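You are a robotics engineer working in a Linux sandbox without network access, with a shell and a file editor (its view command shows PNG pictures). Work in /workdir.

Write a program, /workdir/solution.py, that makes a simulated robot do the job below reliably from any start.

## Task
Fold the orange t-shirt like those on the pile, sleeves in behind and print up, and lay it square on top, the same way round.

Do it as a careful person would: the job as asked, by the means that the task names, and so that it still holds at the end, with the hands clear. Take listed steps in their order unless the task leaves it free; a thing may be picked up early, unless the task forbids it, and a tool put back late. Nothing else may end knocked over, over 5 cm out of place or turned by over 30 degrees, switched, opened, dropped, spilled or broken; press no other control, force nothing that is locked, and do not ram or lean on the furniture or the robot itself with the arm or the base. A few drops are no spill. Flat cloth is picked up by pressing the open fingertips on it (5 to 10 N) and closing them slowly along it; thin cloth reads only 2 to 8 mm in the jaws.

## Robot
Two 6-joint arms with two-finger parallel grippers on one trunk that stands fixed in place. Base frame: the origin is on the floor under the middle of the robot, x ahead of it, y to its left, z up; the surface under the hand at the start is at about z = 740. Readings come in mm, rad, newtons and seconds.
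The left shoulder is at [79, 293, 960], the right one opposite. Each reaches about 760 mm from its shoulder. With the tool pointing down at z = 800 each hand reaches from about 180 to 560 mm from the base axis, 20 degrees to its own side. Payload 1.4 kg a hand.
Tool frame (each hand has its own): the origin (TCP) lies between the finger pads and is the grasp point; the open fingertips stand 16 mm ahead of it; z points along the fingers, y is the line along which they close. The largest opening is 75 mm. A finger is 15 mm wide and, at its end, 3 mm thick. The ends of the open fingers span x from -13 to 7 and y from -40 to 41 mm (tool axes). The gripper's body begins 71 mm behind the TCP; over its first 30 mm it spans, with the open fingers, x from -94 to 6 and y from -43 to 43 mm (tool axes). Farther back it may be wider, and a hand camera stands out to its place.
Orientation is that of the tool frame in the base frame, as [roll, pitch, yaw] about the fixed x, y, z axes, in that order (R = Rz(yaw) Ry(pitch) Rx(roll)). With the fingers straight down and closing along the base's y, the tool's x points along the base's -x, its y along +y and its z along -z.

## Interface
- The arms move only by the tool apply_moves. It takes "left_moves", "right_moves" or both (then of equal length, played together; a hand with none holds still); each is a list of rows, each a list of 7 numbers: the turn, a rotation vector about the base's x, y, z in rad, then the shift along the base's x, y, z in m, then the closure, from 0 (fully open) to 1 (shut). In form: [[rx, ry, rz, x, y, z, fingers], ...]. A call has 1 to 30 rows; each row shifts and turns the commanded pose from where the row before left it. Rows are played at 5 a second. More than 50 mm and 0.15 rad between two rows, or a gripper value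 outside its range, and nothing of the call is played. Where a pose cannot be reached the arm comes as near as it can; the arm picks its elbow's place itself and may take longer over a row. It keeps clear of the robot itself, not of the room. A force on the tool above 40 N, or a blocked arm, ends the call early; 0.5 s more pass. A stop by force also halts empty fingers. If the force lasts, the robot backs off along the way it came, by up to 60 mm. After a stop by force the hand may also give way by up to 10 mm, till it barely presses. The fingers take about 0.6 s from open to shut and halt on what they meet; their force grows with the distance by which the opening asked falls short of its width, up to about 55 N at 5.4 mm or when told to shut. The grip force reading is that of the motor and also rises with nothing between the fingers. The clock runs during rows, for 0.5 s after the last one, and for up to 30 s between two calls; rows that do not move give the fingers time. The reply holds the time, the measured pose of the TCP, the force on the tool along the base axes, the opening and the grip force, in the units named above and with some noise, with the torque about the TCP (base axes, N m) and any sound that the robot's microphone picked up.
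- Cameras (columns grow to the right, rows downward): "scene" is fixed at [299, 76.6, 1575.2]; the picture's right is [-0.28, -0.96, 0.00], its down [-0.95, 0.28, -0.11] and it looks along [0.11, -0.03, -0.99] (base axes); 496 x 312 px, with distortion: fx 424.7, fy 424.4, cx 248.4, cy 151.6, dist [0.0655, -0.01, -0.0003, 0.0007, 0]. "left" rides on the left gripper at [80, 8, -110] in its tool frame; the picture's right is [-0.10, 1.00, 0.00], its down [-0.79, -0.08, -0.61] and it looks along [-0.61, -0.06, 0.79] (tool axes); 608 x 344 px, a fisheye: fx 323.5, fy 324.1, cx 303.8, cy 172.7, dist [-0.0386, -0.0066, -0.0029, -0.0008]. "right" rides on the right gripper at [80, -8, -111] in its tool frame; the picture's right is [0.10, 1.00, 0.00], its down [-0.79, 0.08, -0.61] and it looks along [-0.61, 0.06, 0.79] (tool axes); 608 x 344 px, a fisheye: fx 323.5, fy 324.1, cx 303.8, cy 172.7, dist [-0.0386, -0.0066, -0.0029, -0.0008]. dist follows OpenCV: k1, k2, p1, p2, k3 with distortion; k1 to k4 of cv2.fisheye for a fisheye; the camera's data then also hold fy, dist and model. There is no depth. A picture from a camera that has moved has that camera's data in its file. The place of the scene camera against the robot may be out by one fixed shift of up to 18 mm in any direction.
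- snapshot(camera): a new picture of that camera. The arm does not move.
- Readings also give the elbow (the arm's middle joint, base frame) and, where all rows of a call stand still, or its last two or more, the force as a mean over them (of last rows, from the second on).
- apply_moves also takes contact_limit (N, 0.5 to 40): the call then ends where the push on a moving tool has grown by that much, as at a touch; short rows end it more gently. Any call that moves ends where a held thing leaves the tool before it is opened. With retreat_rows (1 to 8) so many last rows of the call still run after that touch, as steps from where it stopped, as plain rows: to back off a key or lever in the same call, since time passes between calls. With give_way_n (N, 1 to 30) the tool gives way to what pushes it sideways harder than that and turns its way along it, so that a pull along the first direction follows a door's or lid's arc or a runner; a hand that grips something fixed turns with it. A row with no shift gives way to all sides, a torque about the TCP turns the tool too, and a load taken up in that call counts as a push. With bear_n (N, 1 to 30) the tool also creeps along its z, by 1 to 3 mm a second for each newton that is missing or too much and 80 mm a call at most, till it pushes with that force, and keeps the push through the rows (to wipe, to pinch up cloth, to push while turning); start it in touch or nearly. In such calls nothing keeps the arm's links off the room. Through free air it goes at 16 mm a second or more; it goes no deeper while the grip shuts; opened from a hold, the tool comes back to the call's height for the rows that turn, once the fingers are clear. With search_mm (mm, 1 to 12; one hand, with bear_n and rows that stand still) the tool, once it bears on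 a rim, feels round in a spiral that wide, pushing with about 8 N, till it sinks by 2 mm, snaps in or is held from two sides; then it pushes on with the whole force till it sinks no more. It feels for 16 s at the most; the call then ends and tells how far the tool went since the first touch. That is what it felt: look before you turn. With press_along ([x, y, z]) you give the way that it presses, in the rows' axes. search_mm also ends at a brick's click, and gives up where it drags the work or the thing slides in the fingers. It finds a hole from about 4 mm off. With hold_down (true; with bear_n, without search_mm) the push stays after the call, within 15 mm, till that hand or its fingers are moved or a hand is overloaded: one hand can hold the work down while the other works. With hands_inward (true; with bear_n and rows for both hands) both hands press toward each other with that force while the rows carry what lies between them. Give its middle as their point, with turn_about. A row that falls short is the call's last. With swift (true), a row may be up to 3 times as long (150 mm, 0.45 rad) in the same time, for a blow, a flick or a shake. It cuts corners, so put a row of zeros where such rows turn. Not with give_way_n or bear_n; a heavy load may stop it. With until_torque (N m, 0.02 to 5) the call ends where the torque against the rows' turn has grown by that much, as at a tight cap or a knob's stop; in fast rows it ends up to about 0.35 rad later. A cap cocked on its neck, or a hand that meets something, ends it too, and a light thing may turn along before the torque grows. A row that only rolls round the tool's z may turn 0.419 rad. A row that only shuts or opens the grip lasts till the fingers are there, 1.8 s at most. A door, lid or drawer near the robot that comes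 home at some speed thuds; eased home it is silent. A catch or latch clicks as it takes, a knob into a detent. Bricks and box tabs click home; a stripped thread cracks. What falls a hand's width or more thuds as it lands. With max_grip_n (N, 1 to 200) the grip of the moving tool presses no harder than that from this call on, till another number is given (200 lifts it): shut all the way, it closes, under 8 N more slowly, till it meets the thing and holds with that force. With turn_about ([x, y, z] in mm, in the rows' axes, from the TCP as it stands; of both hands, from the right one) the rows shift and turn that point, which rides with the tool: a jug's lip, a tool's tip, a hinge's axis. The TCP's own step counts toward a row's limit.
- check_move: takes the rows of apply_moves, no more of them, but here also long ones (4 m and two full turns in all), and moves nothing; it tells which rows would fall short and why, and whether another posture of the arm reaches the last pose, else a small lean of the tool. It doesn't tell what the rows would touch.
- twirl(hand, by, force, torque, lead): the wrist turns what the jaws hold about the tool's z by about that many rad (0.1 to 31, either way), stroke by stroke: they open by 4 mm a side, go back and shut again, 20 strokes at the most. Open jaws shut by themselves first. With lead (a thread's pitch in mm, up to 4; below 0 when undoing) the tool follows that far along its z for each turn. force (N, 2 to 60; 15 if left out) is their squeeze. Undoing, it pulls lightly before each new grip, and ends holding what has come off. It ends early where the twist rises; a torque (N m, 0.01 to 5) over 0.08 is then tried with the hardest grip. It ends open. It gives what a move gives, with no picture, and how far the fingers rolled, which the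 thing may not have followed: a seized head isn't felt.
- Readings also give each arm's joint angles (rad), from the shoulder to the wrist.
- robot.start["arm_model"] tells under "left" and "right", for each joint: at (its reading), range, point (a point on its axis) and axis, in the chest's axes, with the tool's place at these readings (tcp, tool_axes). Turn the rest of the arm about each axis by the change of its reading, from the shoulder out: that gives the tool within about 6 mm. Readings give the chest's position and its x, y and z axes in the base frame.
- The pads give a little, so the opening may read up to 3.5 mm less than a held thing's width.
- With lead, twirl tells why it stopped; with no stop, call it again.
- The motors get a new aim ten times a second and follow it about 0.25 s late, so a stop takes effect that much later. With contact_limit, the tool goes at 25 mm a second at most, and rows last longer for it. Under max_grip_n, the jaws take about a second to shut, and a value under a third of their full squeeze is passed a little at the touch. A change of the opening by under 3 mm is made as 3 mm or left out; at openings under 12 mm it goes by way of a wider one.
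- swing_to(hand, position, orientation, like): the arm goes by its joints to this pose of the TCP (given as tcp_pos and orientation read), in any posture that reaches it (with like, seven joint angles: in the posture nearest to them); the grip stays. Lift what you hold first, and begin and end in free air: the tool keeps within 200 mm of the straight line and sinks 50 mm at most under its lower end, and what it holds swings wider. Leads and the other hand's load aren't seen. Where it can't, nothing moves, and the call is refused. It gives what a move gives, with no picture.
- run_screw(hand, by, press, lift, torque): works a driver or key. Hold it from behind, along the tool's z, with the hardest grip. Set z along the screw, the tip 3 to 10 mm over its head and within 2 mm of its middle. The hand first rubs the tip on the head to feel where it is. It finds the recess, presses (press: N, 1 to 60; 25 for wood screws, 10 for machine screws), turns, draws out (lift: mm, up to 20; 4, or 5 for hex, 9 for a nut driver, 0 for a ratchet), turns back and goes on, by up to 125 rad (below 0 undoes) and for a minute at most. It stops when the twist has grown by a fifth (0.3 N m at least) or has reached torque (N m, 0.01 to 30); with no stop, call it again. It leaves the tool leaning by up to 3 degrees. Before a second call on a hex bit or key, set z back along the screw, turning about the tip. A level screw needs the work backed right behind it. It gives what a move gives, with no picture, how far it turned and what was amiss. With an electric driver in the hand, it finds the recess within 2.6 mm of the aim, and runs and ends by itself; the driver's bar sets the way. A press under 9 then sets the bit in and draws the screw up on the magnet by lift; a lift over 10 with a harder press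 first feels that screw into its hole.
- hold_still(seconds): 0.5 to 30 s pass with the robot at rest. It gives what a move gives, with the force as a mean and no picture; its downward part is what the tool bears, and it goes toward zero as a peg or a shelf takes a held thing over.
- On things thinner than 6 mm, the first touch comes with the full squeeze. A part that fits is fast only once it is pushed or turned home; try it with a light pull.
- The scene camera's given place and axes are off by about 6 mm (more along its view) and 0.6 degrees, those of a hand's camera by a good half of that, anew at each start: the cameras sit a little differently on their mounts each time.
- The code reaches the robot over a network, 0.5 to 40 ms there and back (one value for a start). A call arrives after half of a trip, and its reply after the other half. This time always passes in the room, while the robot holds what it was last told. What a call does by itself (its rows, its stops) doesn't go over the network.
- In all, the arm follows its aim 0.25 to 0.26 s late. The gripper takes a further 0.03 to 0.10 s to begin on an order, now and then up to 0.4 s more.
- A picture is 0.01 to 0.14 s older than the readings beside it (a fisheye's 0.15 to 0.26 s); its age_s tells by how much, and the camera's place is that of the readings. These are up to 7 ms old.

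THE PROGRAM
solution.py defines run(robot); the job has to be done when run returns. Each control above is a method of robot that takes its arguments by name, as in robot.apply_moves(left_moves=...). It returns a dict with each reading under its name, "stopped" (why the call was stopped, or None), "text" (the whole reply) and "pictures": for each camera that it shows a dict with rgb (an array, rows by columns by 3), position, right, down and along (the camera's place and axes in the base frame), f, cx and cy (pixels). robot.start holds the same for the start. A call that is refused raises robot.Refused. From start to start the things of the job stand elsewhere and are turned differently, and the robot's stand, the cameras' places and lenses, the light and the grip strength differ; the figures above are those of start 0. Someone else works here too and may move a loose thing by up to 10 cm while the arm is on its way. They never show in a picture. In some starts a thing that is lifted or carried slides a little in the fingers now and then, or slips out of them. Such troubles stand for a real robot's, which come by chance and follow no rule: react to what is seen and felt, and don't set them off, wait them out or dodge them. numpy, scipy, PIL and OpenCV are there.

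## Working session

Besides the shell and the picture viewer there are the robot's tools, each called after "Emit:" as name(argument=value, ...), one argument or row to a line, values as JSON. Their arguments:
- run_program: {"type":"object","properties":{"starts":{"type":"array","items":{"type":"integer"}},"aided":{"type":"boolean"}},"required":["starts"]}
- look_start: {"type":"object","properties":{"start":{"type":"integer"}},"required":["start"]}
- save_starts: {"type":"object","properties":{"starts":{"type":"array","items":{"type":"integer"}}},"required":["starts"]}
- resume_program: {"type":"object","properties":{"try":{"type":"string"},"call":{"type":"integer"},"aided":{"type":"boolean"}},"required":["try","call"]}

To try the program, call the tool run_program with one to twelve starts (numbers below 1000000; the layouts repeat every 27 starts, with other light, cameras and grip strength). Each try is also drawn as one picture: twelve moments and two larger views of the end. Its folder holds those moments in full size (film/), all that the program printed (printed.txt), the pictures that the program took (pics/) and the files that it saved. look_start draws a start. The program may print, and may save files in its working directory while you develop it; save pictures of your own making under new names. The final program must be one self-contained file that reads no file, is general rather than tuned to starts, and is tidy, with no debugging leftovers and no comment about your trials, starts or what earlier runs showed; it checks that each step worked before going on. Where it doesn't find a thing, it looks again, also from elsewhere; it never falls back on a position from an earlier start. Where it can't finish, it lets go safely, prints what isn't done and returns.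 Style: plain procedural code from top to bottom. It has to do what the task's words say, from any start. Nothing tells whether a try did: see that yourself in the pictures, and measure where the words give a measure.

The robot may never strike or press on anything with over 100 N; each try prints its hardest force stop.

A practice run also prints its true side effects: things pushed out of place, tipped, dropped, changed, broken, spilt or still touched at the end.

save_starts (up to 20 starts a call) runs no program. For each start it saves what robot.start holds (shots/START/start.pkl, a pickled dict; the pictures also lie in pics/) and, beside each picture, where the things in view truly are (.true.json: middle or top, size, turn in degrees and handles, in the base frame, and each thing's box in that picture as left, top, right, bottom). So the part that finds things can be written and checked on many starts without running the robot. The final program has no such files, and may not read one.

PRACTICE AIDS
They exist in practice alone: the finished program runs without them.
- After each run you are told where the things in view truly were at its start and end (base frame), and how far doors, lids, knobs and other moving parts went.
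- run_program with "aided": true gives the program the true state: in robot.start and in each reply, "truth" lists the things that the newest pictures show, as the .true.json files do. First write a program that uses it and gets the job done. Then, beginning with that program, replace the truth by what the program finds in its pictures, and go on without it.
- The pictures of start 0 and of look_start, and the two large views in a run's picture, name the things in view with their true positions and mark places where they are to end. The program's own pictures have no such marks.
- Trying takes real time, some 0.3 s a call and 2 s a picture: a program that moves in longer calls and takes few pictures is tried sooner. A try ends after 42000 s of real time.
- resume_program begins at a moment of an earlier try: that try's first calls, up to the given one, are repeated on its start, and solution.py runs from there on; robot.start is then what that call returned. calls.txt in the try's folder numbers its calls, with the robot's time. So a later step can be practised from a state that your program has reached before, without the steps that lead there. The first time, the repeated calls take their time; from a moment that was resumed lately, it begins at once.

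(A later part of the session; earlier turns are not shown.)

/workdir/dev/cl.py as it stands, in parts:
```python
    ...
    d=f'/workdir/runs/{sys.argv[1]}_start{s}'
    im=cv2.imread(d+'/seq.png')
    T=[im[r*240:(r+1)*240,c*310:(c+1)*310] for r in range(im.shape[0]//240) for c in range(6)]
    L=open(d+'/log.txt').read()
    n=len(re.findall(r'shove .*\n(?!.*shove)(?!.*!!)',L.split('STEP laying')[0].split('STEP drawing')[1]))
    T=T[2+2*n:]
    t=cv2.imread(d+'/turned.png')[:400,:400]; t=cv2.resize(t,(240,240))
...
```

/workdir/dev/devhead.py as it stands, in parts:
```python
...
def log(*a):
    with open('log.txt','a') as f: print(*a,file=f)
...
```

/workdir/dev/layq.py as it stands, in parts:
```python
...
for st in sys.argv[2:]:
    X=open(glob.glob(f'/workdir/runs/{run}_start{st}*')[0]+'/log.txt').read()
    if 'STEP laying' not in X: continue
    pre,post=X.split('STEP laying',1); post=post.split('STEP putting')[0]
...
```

View /workdir/tmp/m.png

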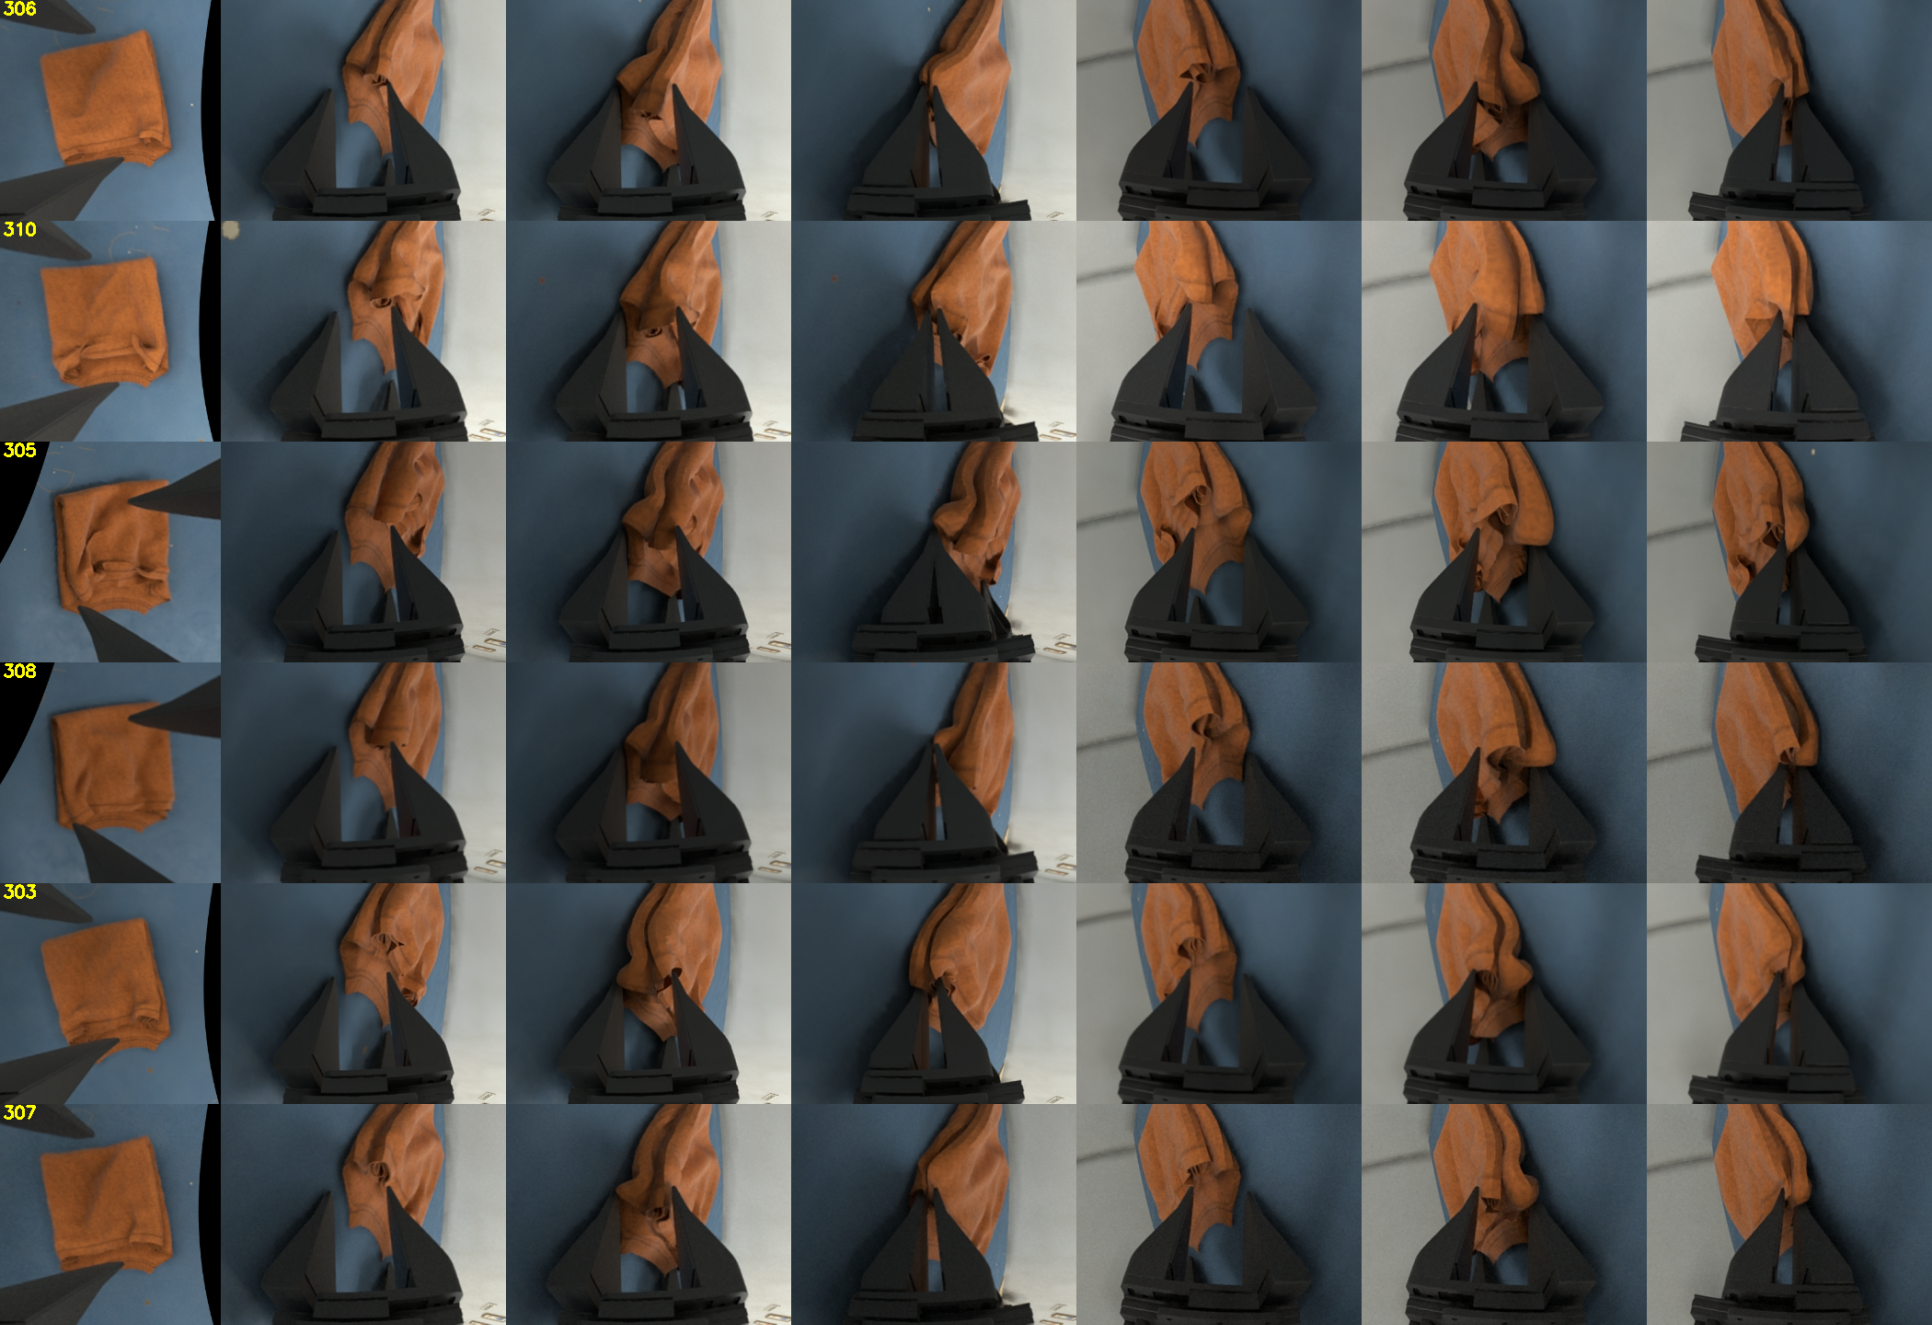

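```bash
cd /workdir/dev; ls /workdir/runs/039_start303/pics | tail -30 | tr '\n' ' '; ls /workdir/runs/039_start307/pics | tail -30 | tr '\n' ' '; cat > clz.py <<'E'
import cv2,numpy as np,sys
run,hand=sys.argv[1:3]; rows=[]
import re
for s in sys.argv[3:]:
    d=f'/workdir/runs/{run}_start{s}'
    im=cv2.imread(d+'/seq.png')
    T=[im[r*240:(r+1)*240,c*310:(c+1)*310] for r in range(im.shape[0]//240) for c in range(6)]
    L=open(d+'/log.txt').read()
    n=len(re.findall(r'shove .*\n(?!.*shove)(?!.*!!)',L.split('STEP laying')[0].split('STEP drawing')[1]))
    T=T[2+2*n:][(hand=='right'):6:2]; O=[]
    for t in T:
        t=np.rot90(t[20:175,80:225],1 if hand=='left' else -1)
        t=np.clip(255*(t/np.percentile(t[...,2],85)*.8)**.6,0,255).astype(np.uint8)
        O.append(cv2.resize(t,None,fx=2.05,fy=2.05,interpolation=cv2.INTER_CUBIC))
    row=np.hstack(O); cv2.putText(row,s,(3,15),0,.6,(0,255,255),2); rows.append(row)
rows+=[rows[0]*0]*(len(rows)%2)
cv2.imwrite('/workdir/tmp/m.png',np.vstack([np.hstack(rows[k:k+2]) for k in range(0,len(rows),2)]))
E
python3 clz.py 039 left 306 310 305 308 303 307 298 301 300 309
```

```text
235_left.json 235_left.png 236_right.json 236_right.png 243_right.json 243_right.png 246_right.json 246_right.png 257_left.json 257_left.png 258_right.json 258_right.png 263_right.json 263_right.png 267_right.json 267_right.png 276_left.json 276_left.png 277_right.json 277_right.png 283_right.json 283_right.png 286_right.json 286_right.png 290_right.json 290_right.png 293_right.json 293_right.png 297_right.json 297_right.png 194_right.json 194_right.png 199_left.json 199_left.png 200_right.json 200_right.png 201_scene.json 201_scene.png 204_left.json 204_left.png 205_right.json 205_right.png 212_right.json 212_right.png 215_right.json 215_right.png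 227_left.json 227_left.png 228_right.json 228_right.png 234_right.json 234_right.png 237_right.json 237_right.png 241_right.json 241_right.png 245_right.json 245_right.png 248_right.json 248_right.png 
```

View /workdir/tmp/m.png

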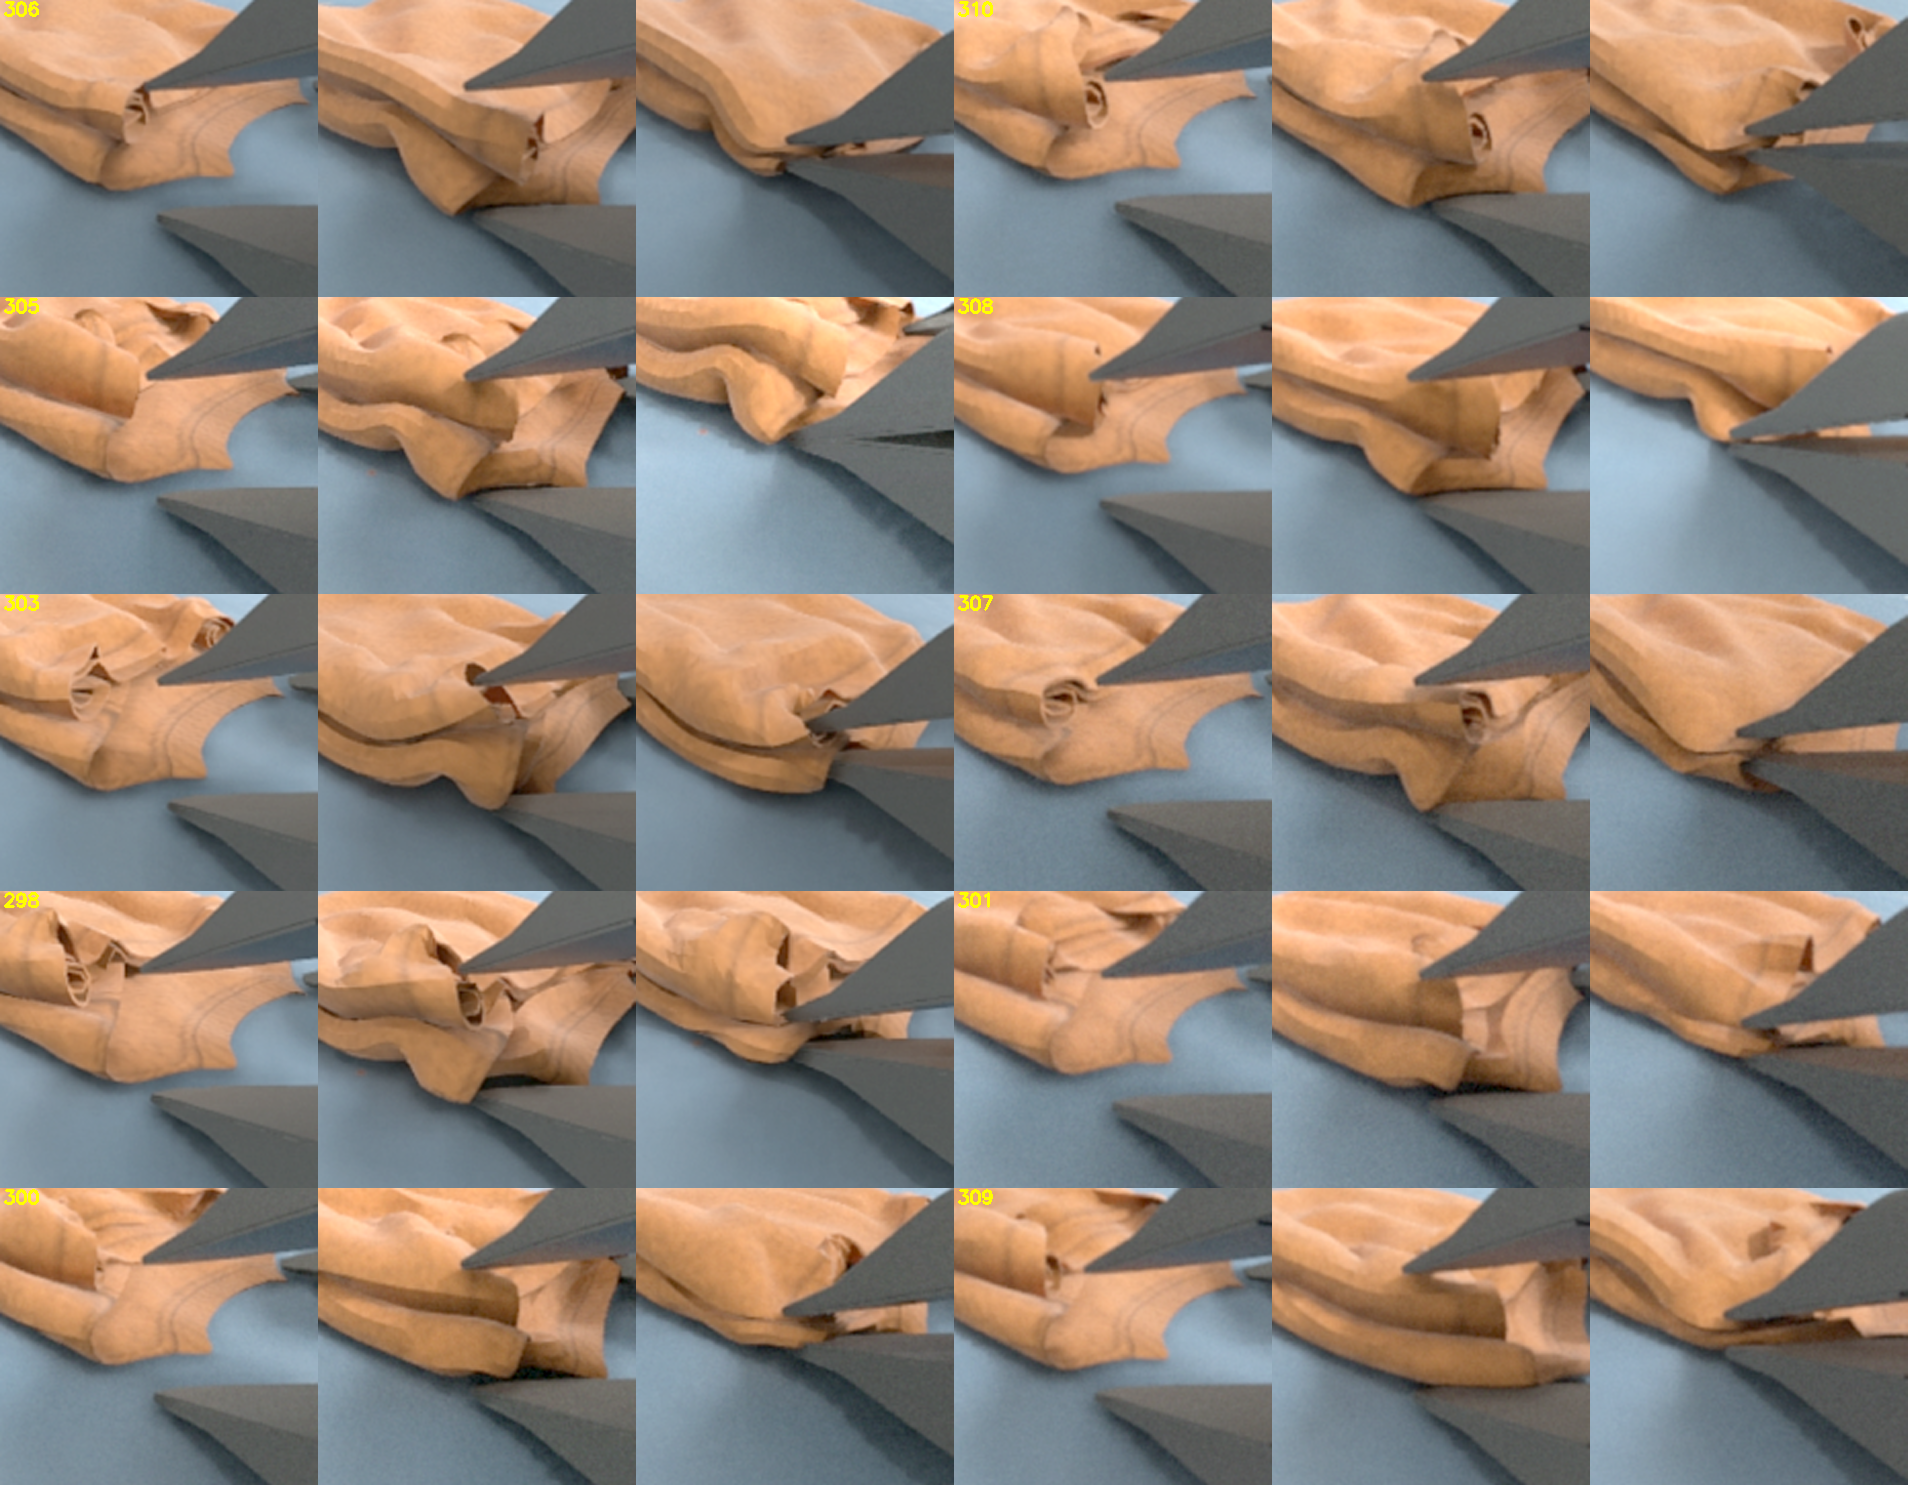

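```bash
cd /workdir/dev; for f in e1[2-7].py; do echo "#### $f"; cut -c1-220 $f | head -60; done | head -230; ls /workdir/runs | sed 's/_start.*//' | uniq -c | tr '\n' ' '
```

```text
#### e12.py


def run(robot):
    global TOW_HIGH
    TOW_HIGH = TABLE + 100
    d = resume(robot, '/workdir/runs/018_start108/half.pkl'); state['quick'] = 1
    turn_over()
    take_to_pile()
#### e13.py


def corner_way(hand, start, direction, end, last):
    tail0, tail1 = start - DRAWBAR * heading(direction), end - DRAWBAR * heading(last)
    tail0[2] = tail1[2] = 0
    best = None
    for straight in (100, 70, 40):
      for a in range(60, 400, 20):
        for b in range(60, 400, 20):
            joint = tail1 - straight * heading(last)
            curve = BPoly(np.array([tail0, tail0 + a * heading(direction), joint - b * heading(last), joint])[:, None], [0, 1])
            s = np.linspace(0, 1, 80)
            d1, d2 = curve(s, 1), curve(s, 2)
            bend = abs(np.cross(d1, d2)[:, 2]) / np.linalg.norm(d1, axis=1) ** 3
            path = curve(s) + DRAWBAR * d1 / np.linalg.norm(d1, axis=1, keepdims=True)
            far = np.linalg.norm((path - arm_base(hand))[:, :2], axis=1).max()
            cost = np.degrees(np.arctan(DRAWBAR * bend.max())) + max(0, far - 690) / 2 - straight / 10
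            if best is None or cost < best[0]:
                best = cost, path, bearing(d1.T), (straight, a, b, far, np.degrees(np.arctan(DRAWBAR * bend.max())))
    _, path, directions, info = best
    log('way', info)
    path = np.vstack([path, end * [1, 1, 0]])
    directions = np.unwrap(np.r_[direction, directions, last], period=360)[1:]
    run = np.r_[0, np.cumsum(np.linalg.norm(np.diff(path, axis=0), axis=1))]
    even = np.linspace(0, run[-1], max(4, int(run[-1] / 30)))
    return np.array([np.interp(even, run, column) for column in path.T]).T, np.interp(even, run, directions)


def corner_tow():
    length, print_up, scene = find_packet()
    packet, pile, width = state['shirt'], state['pile'], WIDTH
    side = int(np.sign(pile[1])); hand = HAND[side]
    corner, edges = place(packet, 0, side * width / 2), [packet[2] + 180 * side, packet[2] + 90 * side]
    out = wrapped(edges[0])
    points, tips = scoop({hand: (corner, edges, tool(out - 90 * side, 10, out + 180))}, PACKET, INSET, scene, 44, PUSH, -22 * heading(edges[1]))
    start = tips[hand]
    held = within(packet, start - points[hand] + np.r_[packet[:2], 0])
    log('held', held)
    watch(pile); shot(hand)
    end = place(pile, CORNER[0], side * CORNER[1])
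    path, directions = corner_way(hand, start, wrapped(packet[2] + 180 - side * SKEW), end, pile[2] + 180 - side * SKEW)
    way = []
    for point, direction in zip(path, directions):
        local = within(pile, point)
        clearance = np.linalg.norm(local - np.clip(local, [0, -WIDTH / 2], [LENGTH, WIDTH / 2]))
        z = min(np.interp(clearance, [40, 130], [HIGH, TOW_LOW]), PILE_TOP + 24 + .3 * np.linalg.norm(point - path[-1]))
        tip = np.r_[point[:2], z]
        way.append((tip, tool(free_yaw(hand, tip, direction + side * SKEW - 90 * side, 105))))
    for first in range(1, len(way) - 3, 4):
        carry({hand: way[first:min(first + 4, len(way) - 3)]})
        shot('left', hand)
    lay_down({hand: way[-3:]}, heading(pile[2] + 180 - side * SKEW), 35)
    final(pile)


INSET, PUSH, HIGH = 24, 4, PILE_TOP + 40


def run(robot):
    d = resume(robot, '/workdir/runs/018_start108/half.pkl'); state['quick'] = 1
#### e14.py


def pieces(tag, pile=None):
    look('right')
    P = sorted([x for x in state['truth'] if x['name'].startswith('folded')], key=lambda x: -x['centre'][2])
    log('PIECES', tag, [(np.round(x['centre']).astype(int).tolist(), round(x['yaw'] + 90, 1)) for x in P])
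    return np.r_[place(np.r_[P[0]['centre'][:2], P[0]['yaw'] + 90], -114.5, 0)[:2], P[0]['yaw'] + 90]


def seen(tag, pile):
    look_at('right', place(pile, 115, 0, PILE_TOP), pile[2]); shot('right')
    return pieces(tag)


def push(points, yaws, opening, tilt=15):
    way = [(p, tool(y, tilt, y)) for p, y in zip(points, yaws)]
    first, axes = reaching('right', *way[0])
    go({'right': (first + UP * 110, axes, opening)}, step=44)
    go({'right': (first + UP * 30, axes, opening)})
    go({'right': (first, axes, opening)})
    for part in np.array_split(np.arange(1, len(way)), 2):
        if len(part):
            move({'right': [(*reaching('right', *way[k]), opening) for k in part]}, step=15)
            log('force', state['reading']['right_ft_force']); shot('left', 'right')
    back = pose('right')[0] - 15 * heading(yaws[-1])
    go({'right': (back, None, None)})
    go({'right': (back + UP * 110, None, None)})


def run(robot):
    state.update(robot=robot, reading=robot.start, folded=[], tints={camera: [] for camera in SPREAD},
                 opening={hand: robot.start[hand + '_opening'] for hand in SIDE}, n=0, t0=time.time())
    survey()
    find_pile()
    pile = seen('start', state['pile']); log('seen', state['pile'], 'true', pile)
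    watch(pile)
    z = TABLE + 8
    push([place(pile, u, -60, z) for u in (-30, 20, 50)], [pile[2]] * 3, 0)
    pile = seen('point push 50 at v=-60', pile)
    push([place(pile, 115, v, z) for v in (-125, -60, -20)], [pile[2] + 90] * 3, 75)
    pile = seen('line push 75 from outside', pile)
    R = 120.
    centre = place(pile, 115, R, z)
    first = place(pile, -6, -45, z)
    angles = np.linspace(0, 45, 7)
    push([place(pile, -30, -45, z)] + [centre + turn(UP, a) @ (first - centre) for a in angles], np.r_[0, angles] + pile[2], 75)
    pile = seen('arc 45 R120', pile)
    top = place(pile, 115, 0, PILE_TOP)
    axes = reaching('right', top, tool(pile[2]))[1]
    go({'right': (top + UP * 60, axes, 75)}); go({'right': (top + UP * 8, axes, 75)})
    go({'right': (None, None, None)}, bear_n=5, press_along=[0, 0, -1], rows=5)
    go({'right': (pose('right')[0] + [0, -80, 0], None, None)}, bear_n=5, press_along=[0, 0, -1], rows=8); shot('left', 'right')
    go({'right': (pose('right')[0] + UP * 90, None, None)})
    pile = seen('top drag -80 y', pile)
#### e15.py


def slide(hand, poses, height, force=4, opening=75):
    tip, axes = reaching(hand, *poses[0])
    go({hand: (tip * [1, 1, 0] + UP * (height + 70), axes, opening)}, step=44)
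    go({hand: (tip * [1, 1, 0] + UP * (height + 5), axes, opening)})
    press = dict(bear_n=force, press_along=[0, 0, -1])
    go({hand: (None, None, None)}, rows=6, **press)
    for part in np.array_split(np.arange(1, len(poses)), 2):
        z = pose(hand)[0][2]
        move({hand: [(*reaching(hand, np.r_[poses[k][0][:2], z], poses[k][1]), None) for k in part]}, step=15, **press)
        log('force', state['reading'][hand + '_ft_force']); shot('scene', 'right')
    go({hand: (pose(hand)[0] + UP * 30, None, None)})
    go({hand: (pose(hand)[0] + UP * 70, None, None)})


def run(robot):
    d = resume(robot, '/workdir/runs/018_start108/half.pkl')
    packet = d['frame']
    observe(np.array([430, 80, 740.]), (330, -170, 900), 'right', 25)
    goal = np.array([390., 120, TABLE])
    middle = place(packet, 108, 0)
    lead = (goal - middle) / np.linalg.norm(goal - middle) * 45
    slide('left', [(p, tool(bearing(p - arm_base('left')))) for p in np.linspace(middle + lead, goal + lead, 5)], PACKET[1])
    park(['left']); shot('scene', 'right'); log(truth())
    T = truth(); goal = np.r_[T['centre'][:2], TABLE]
    arm = bearing(goal - arm_base('left'))
    slide('left', [(goal, tool(arm + a)) for a in np.linspace(-90, 90, 7)], PACKET[1])
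    park(['left']); shot('scene', 'right'); log(truth())
    park()
    pile = d['pile']; middle = place(pile, 112, 0); goal = np.array([400., -200, TABLE])
    observe(goal, (420, 250, 930))
    slide('right', [(p, tool(0)) for p in np.linspace(middle, goal, 5)], PILE_TOP)
    look_at('right', goal + 42 * UP, 0); log([(x['centre'], x['yaw'] + 90) for x in state['truth'] if 'folded' in x['name']])
    slide('right', [(goal, tool(a)) for a in np.linspace(-45, 45, 5)], PILE_TOP, 8)
    look_at('right', goal + 42 * UP, 0); log([(x['centre'], x['yaw'] + 90) for x in state['truth'] if 'folded' in x['name']])
#### e16.py


def run(robot):
    d = resume(robot, '/workdir/runs/018_start108/half.pkl')
    turn_round()
    fetch_pile()
    lay_on_pile()
    return_pile()
#### e17.py


def run(robot):
    d = resume(robot, '/workdir/runs/026_start163/turned.pkl')
    state['home'] = d['home']
    turn_round()
    lay_on_pile()
      1 002       1 003       3 004       6 005       6 006      10 007      10 008      12 009      12 010      12 011      12 012      12 013      12 014      12 015       1 016       1 017      12 018       1 019       1 020       1 021       1 022       1 023       1 024      12 025      12 026       1 027       1 028       1 029       1 030       1 031       1 032       1 033       1 034      12 035      12 036      12 037      12 038      12 039 
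```

```bash
cd /workdir/dev; python3 clz.py 039 right 306 310 305 308 303 307 298 301 297 304; for d in old25 old26 old27 old35; do ls -la --time-style=long-iso $d | tail -4; done; sed -n '/^def lay_on_pile/,/^def return_pile/p' old27/main.py | cut -c1-200 | head -40
```

```text
-rw-r--r--  1 agent agent 23771 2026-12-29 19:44 core.py
-rw-r--r--  1 agent agent  1343 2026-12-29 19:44 devtail.py
-rw-r--r--  1 agent agent  6767 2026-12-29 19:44 grasp.py
-rw-r--r--  1 agent agent 15426 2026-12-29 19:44 main.py
-rw-r--r--  1 agent agent 23493 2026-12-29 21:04 core.py
-rw-r--r--  1 agent agent  1352 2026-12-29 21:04 devtail.py
-rw-r--r--  1 agent agent  6715 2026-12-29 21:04 grasp.py
-rw-r--r--  1 agent agent 14862 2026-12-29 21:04 main.py
-rw-r--r--  1 agent agent 23493 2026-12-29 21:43 core.py
-rw-r--r--  1 agent agent  1364 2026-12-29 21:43 devtail.py
-rw-r--r--  1 agent agent  6937 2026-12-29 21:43 grasp.py
-rw-r--r--  1 agent agent 15251 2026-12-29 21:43 main.py
-rw-r--r--  1 agent agent 23493 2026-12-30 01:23 core.py
-rw-r--r--  1 agent agent  1407 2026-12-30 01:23 devtail.py
-rw-r--r--  1 agent agent  9504 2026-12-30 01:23 grasp.py
-rw-r--r--  1 agent agent 15380 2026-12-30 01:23 main.py
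def lay_on_pile():
    """Lift the packet by both corners of its open end till it hangs, and lay it out on the pile with the print up."""
    length, width, views = find_packet()
    packet, pile = state['shirt'], state['pile']
    away = wrapped(packet[2] + 180)
    grasps = {}
    for hand, side in SIDE.items():
        corner, edges = find_corner(views, place(packet, length - 12, -side * width / 2), away, side, PACKET)
        yaw = free_yaw(hand, corner, away - 125 * side, 108)
        grasps[hand] = corner, edges, lean(tool(yaw, 12, yaw), LEAN, yaw + 90 * side)
    tips = scoop(grasps, PACKET, INSET, views[-1], OPEN)[1]

    ways = {}
    for hand, side in SIDE.items():
        along, across = within(packet, tips[hand])
        log('pinch', hand, round(along), round(across))  #DEV
        across = side * max(abs(across) + 4, 64)
        hanging = PILE_TOP + along + 30
        stations = [tips[hand] + UP * 26, place(packet, .7 * along, -across, hanging),
                    place(pile, -28, across, hanging), place(pile, along, across, PILE_TOP + 36)]
        tools = [pose(hand)[1]] + [tool(yaw - 90 * side, 26, yaw - 90 * side) for yaw in (away, pile[2], pile[2])]
        ways[hand] = [step for k in range(3)
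                      for step in turning(np.linspace(*stations[k:k + 2], 13)[1:], *tools[k:k + 2])]
    carry({hand: way[:4] for hand, way in ways.items()}); shot('left', 'right')  #DEV
    for part in slice(4, 12), slice(12, 24):
        carry({hand: way[part] for hand, way in ways.items()})
        shot('scene', 'right')  #DEV
    for part in slice(24, 28), slice(28, 32): carry({hand: w[part] for hand, w in ways.items()}); shot('right')  #DEV
    lay_down({hand: way[32:] for hand, way in ways.items()}, heading(pile[2]), 45)
    park()
    final(pile, 'laid')  #DEV


def return_pile():
```

View /workdir/tmp/m.png

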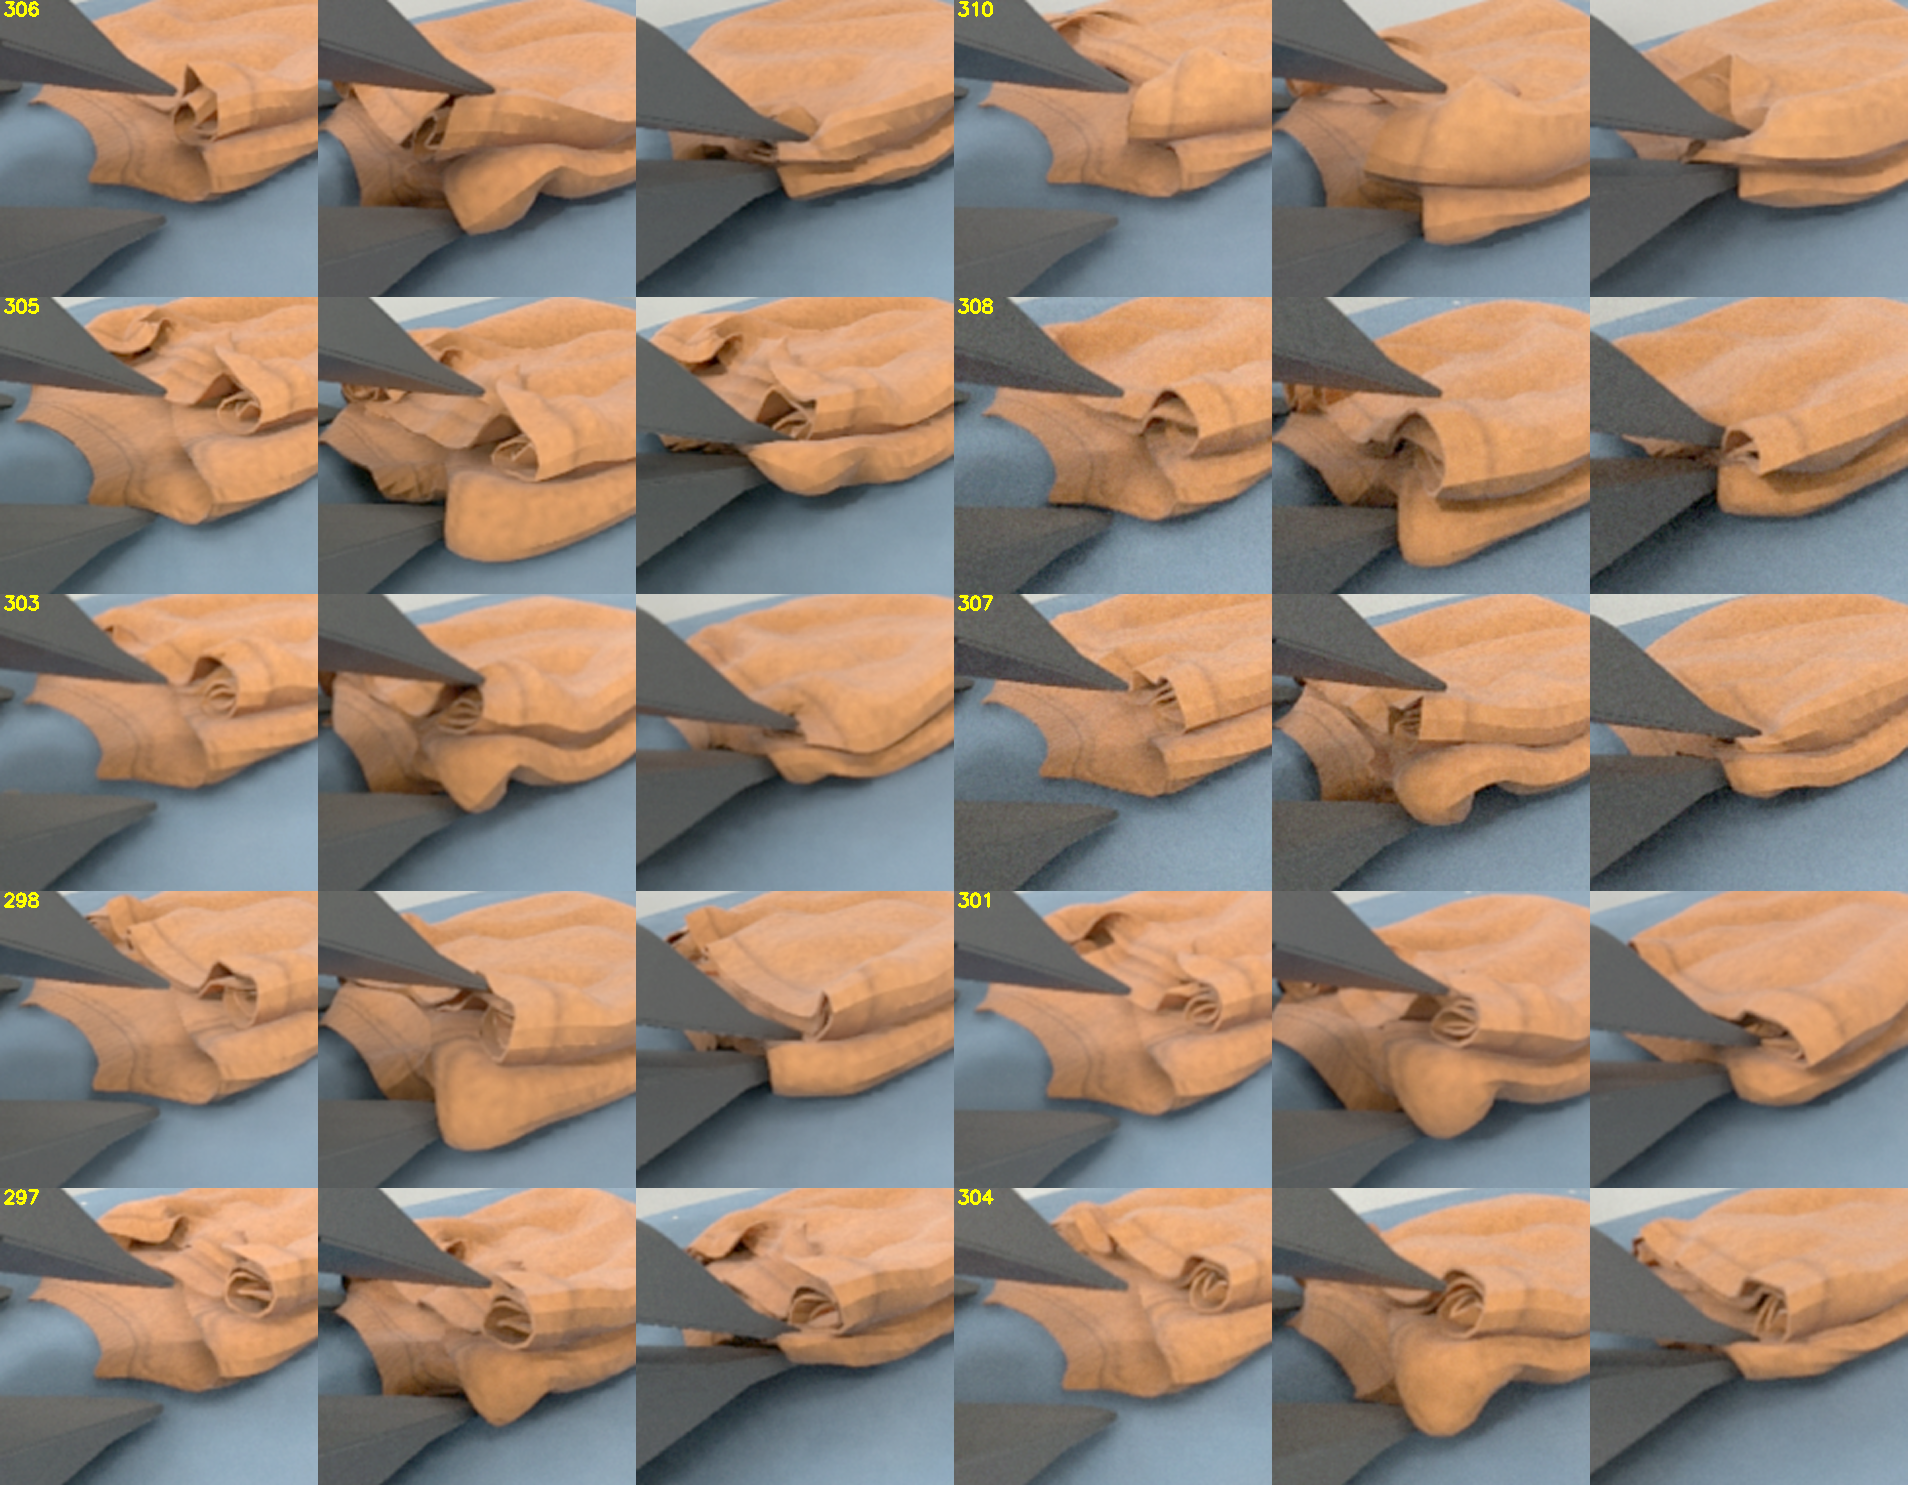

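```bash
cd /workdir/dev; cat > ctraj.py <<'E'
import sys,re,glob,numpy as np
run=sys.argv[1]
for st in sys.argv[2:]:
    X=open(glob.glob(f'/workdir/runs/{run}_start{st}*')[0]+'/log.txt').read().split('STEP laying')[1].split('STEP putting')[0]
    yaw=float(re.findall(r'-?\d+\.?\d*',re.search('MEASURE.*',X)[0])[2])+180; a=np.radians(yaw); R=np.array([[np.cos(a),-np.sin(a)],[np.sin(a),np.cos(a)]])
    X=X[:X.index('held right')+40]; out=st
    for h in 'left','right':
        P=np.array([p.split() for l in X.split('\n') if re.match(r' c\d+ (clasp|creep)',l) for p in re.findall(r'\|%s \[(.*?)\]'%h[0],l)],float)
        H=np.array(re.search(r'held %s \[(.*?)\]'%h,X)[1].split(),float)
        Q=(P[:,:2]-P[-1,:2])@R+H
        out+=f'  {h[0]}: '+' '.join(f'{q[0]:.0f},{abs(q[1]):.0f}' for q in Q[3:]).ljust(62)
    print(out)
E
python3 ctraj.py 039 297 298 300 301 303 304 305 306 307 308 309 310;  python3 ctraj.py 038 270 271 273 274 276 277 279 280 281 282 283; sed -n '/STEP folding in the left/,/STEP folding the shirt in half/p' /workdir/runs/039_start300/log.txt | cut -c1-130
```

```text
297  l: -8,15 -7,15 7,19 17,19 31,20 47,21 56,20 66,17                  r: -5,23 -10,20 4,24 19,26 34,26 48,28 55,23                     
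298  l: -11,16 -9,16 7,16 21,17 35,17 49,18 56,16                       r: -12,15 -10,17 0,24 13,28 26,31 41,33 50,33 60,25              
300  l: -11,13 -10,14 1,14 17,14 34,16 45,17 57,14                      r: -11,17 -8,18 4,26 16,29 30,30 46,32 52,33 59,26               
301  l: -8,18 -9,17 6,18 21,18 36,18 51,20 60,17                        r: -12,14 -10,16 -1,22 11,27 25,28 40,29 52,28 61,22             
303  l: -15,16 -13,17 -1,18 10,18 24,20 38,21 46,21 61,17               r: -10,17 -9,18 4,23 18,26 33,26 48,27 56,26                     
304  l: -9,17 -7,17 5,19 21,20 35,21 49,21 62,19                        r: -5,18 -7,17 5,22 17,24 32,27 46,29 53,30 62,23                
305  l: -10,16 -10,16 4,16 21,15 36,16 47,16 52,13                      r: -8,16 -6,19 3,27 16,32 29,33 43,35 54,37 67,23                
306  l: -8,19 -5,19 10,20 22,20 36,21 50,20 61,18                       r: -7,18 -7,18 6,22 20,24 35,26 48,28 55,29 62,25                
307  l: -8,17 -7,16 10,17 20,18 35,19 52,20 61,17                       r: -9,17 -7,19 5,24 17,28 31,29 44,31 54,32 62,27                
308  l: -11,17 -11,16 7,16 20,17 33,17 47,16 56,13                      r: -9,19 -8,22 2,28 14,31 28,33 42,33 53,34 64,27                
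309  l: -10,17 -8,17 10,18 21,20 37,19 50,19 60,17                      r: -9,16 -8,19 4,24 18,27 30,30 46,30 54,31 62,25                
310  l: -9,17 -9,16 7,17 24,17 38,19 50,18 49,18 49,19                  r: -9,18 -10,18 3,25 16,27 30,31 44,33 50,34 51,33 51,33         
270  l: -10,18 -8,17 6,18 19,19 35,19 49,20 59,16                       r: -6,17 -10,16 3,19 16,23 31,24 46,24 54,18                     
271  l: -10,16 -9,17 9,21 17,20 30,21 45,22 56,18                       r: -10,17 -7,19 5,22 20,26 34,27 45,29 51,25                     
273  l: -8,15 -6,16 4,16 21,16 34,16 50,17 60,15                        r: -8,19 -8,20 3,26 15,30 29,32 43,34 49,36 60,25                
274  l: -8,17 -6,18 9,19 21,20 35,22 47,22 53,19                        r: -8,19 -6,21 4,26 17,31 31,32 44,33 53,28                      
276  l: -10,18 -8,20 5,21 21,21 34,22 49,22 58,19                       r: -6,19 -9,16 2,20 16,24 30,27 44,29 53,22                      
277  l: -11,17 -9,18 -0,20 14,21 27,21 42,22 54,22 65,18                r: -8,20 -8,21 4,26 19,28 33,30 48,31 57,26                      
279  l: -11,18 -10,18 8,20 17,20 30,22 43,18                            r: -8,17 -8,17 7,22 21,25 33,27 42,22                            
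280  l: -7,17 -5,18 6,19 21,21 35,22 49,22 56,22 68,20                  r: -10,18 -10,19 3,23 18,26 32,28 46,30 54,26                    
281  l: -11,17 -11,17 4,18 18,19 28,21 41,17                            r: -7,19 -10,19 4,22 16,25 32,26 41,22                           
282  l: -15,15 -14,15 0,17 14,17 27,18 42,19 55,16                      r: -7,16 -5,17 5,23 19,26 32,29 47,30 56,30 65,25                
283  l: -8,17 -6,17 7,18 20,20 34,20 46,16                              r: -12,18 -10,19 2,25 16,29 30,30 36,22                          
STEP folding in the left side
refit [238.9 -13.9  -8.2]
 c46 scoop t=49/293 |l [596 189 826] e=[0 1 1] re=0 tilt=19 op=45.4
 c47 scoop t=50/295 |l [598 187 793] e=[ 2 -1  3] re=0 tilt=16 op=45.4
 c48 scoop t=50/296 |l [592 188 771] e=[-3  0 -3] re=1 tilt=15 op=45.4
   offset left 0.4178405583686131
   offset left 1.021405182655144e-14
 c51 scoop t=51/300 |l [599 186 761] e=[ 3 -2  9] re=1 tilt=17 op=45.4
 c52 scoop t=52/303 |l [599 186 747] e=[  1   0 -14] re=0 tilt=17 op=45.4
 c53 scoop t=54/330 |l [593 167 741] e=[-3  2 -6] re=1 tilt=16 op=0.0
   held left 19 0.0
 c54 scoop t=55/344 |l [586 167 756] e=[ -8   1 -25] re=2 tilt=14 op=20.0
 c55 scoop t=56/347 |l [598 178 799] e=[ 3 -6  9] re=1 tilt=17 op=45.0
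 c56 scoop t=57/348 |l [595 187 778] e=[0 3 4] re=0 tilt=16 op=45.0
   offset left 3.1044241458296025
   offset left -3.019806626980426e-14
 c58 scoop t=58/351 |l [598 187 766] e=[ 3 -1 14] re=1 tilt=17 op=45.0
 c59 scoop t=60/353 |l [600 187 751] e=[  2   0 -14] re=0 tilt=17 op=45.0
 c60 scoop t=61/378 |l [595 169 746] e=[-2  3 -6] re=1 tilt=17 op=0.0
   held left 20 0.0
 c61 scoop t=62/384 |l [590 169 769] e=[ -5   1 -17] re=2 tilt=15 op=20.0
 c62 scoop t=63/386 |l [592 178 786] e=[-2 -5 -4] re=0 tilt=16 op=45.0
 c63 scoop t=64/388 |l [599 186 784] e=[ 4  3 10] re=1 tilt=16 op=45.0
   offset left -0.9901991129740282
   offset left -3.1086244689504383e-15
 c65 scoop t=64/390 |l [599 185 763] e=[ 4  2 11] re=1 tilt=17 op=45.0
 c66 scoop t=66/393 |l [598 184 750] e=[ -1  -1 -13] re=0 tilt=17 op=45.0
 c67 scoop t=68/416 |l [593 163 744] e=[-1  1 -6] re=1 tilt=17 op=0.0
   held left 25 0.0
 c68 scoop t=69/426 |l [583 166 760] e=[-10   3 -24] re=3 tilt=14 op=20.0
TROUBLE the cloth could not be picked up
 c69 let_go t=70/428 |l [586 167 766] e=[3 0 6] re=1 tilt=15 op=30.3 |r [ 280 -437  940] e=[0 0 0] re=0 tilt=2 op=75.0
 c70 park t=73/434 |l [286 436 943] e=[ 6 -4 13] re=2 tilt=2 op=75.0 |r [ 280 -439  931] e=[0 1 1] re=1 tilt=1 op=75.0
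STEP folding in the left side
refit [239.1 -14.1  -7.9]
 c72 scoop t=76/442 |l [592 195 825] e=[-3  6  0] re=1 tilt=18 op=45.1
 c73 scoop t=76/443 |l [596 188 790] e=[ 2 -1  0] re=0 tilt=16 op=45.1
 c74 scoop t=77/444 |l [597 187 781] e=[ 3 -3  7] re=1 tilt=16 op=45.1
   offset left -0.8572001131847427
   offset left -1.865174681370263e-14
 c77 scoop t=78/448 |l [594 188 751] e=[ 0 -1 -1] re=0 tilt=15 op=45.1
 c78 scoop t=80/468 |l [594 188 739] e=[  0   0 -12] re=0 tilt=15 op=45.1
 c79 scoop t=82/514 |l [595 170 739] e=[4 4 0] re=1 tilt=16 op=1.8
   held left 16 1.8
 c80 scoop t=82/525 |l [586 168 741] e=[-10  -2 -24] re=2 tilt=15 op=1.8
 c81 lay_down t=86/588 |l [567 -51 811] e=[ 2 -2 17] re=1 tilt=35 op=1.8
 c82 lay_down t=87/613 |l [554 -90 762] e=[-5  2 -6] re=1 tilt=38 op=1.8
 c83 lay_down t=88/649 |l [ 558 -140  773] e=[ 5 -3  5] re=1 tilt=46 op=27.6
 c84 lay_down t=89/652 |l [ 552 -133  828] e=[ -1  -1 -15] re=1 tilt=46 op=27.6
 c85 park t=93/658 |l [282 439 936] e=[ 2 -1  6] re=1 tilt=1 op=74.6
{'name': 'orange t-shirt', 'centre': [478.0, -38.0, 747.0], 'corners': [[237.0, -104.0, 746.0], [650.0, -160.0, 751.0], [677.0, 33
STEP folding the shirt in half
```

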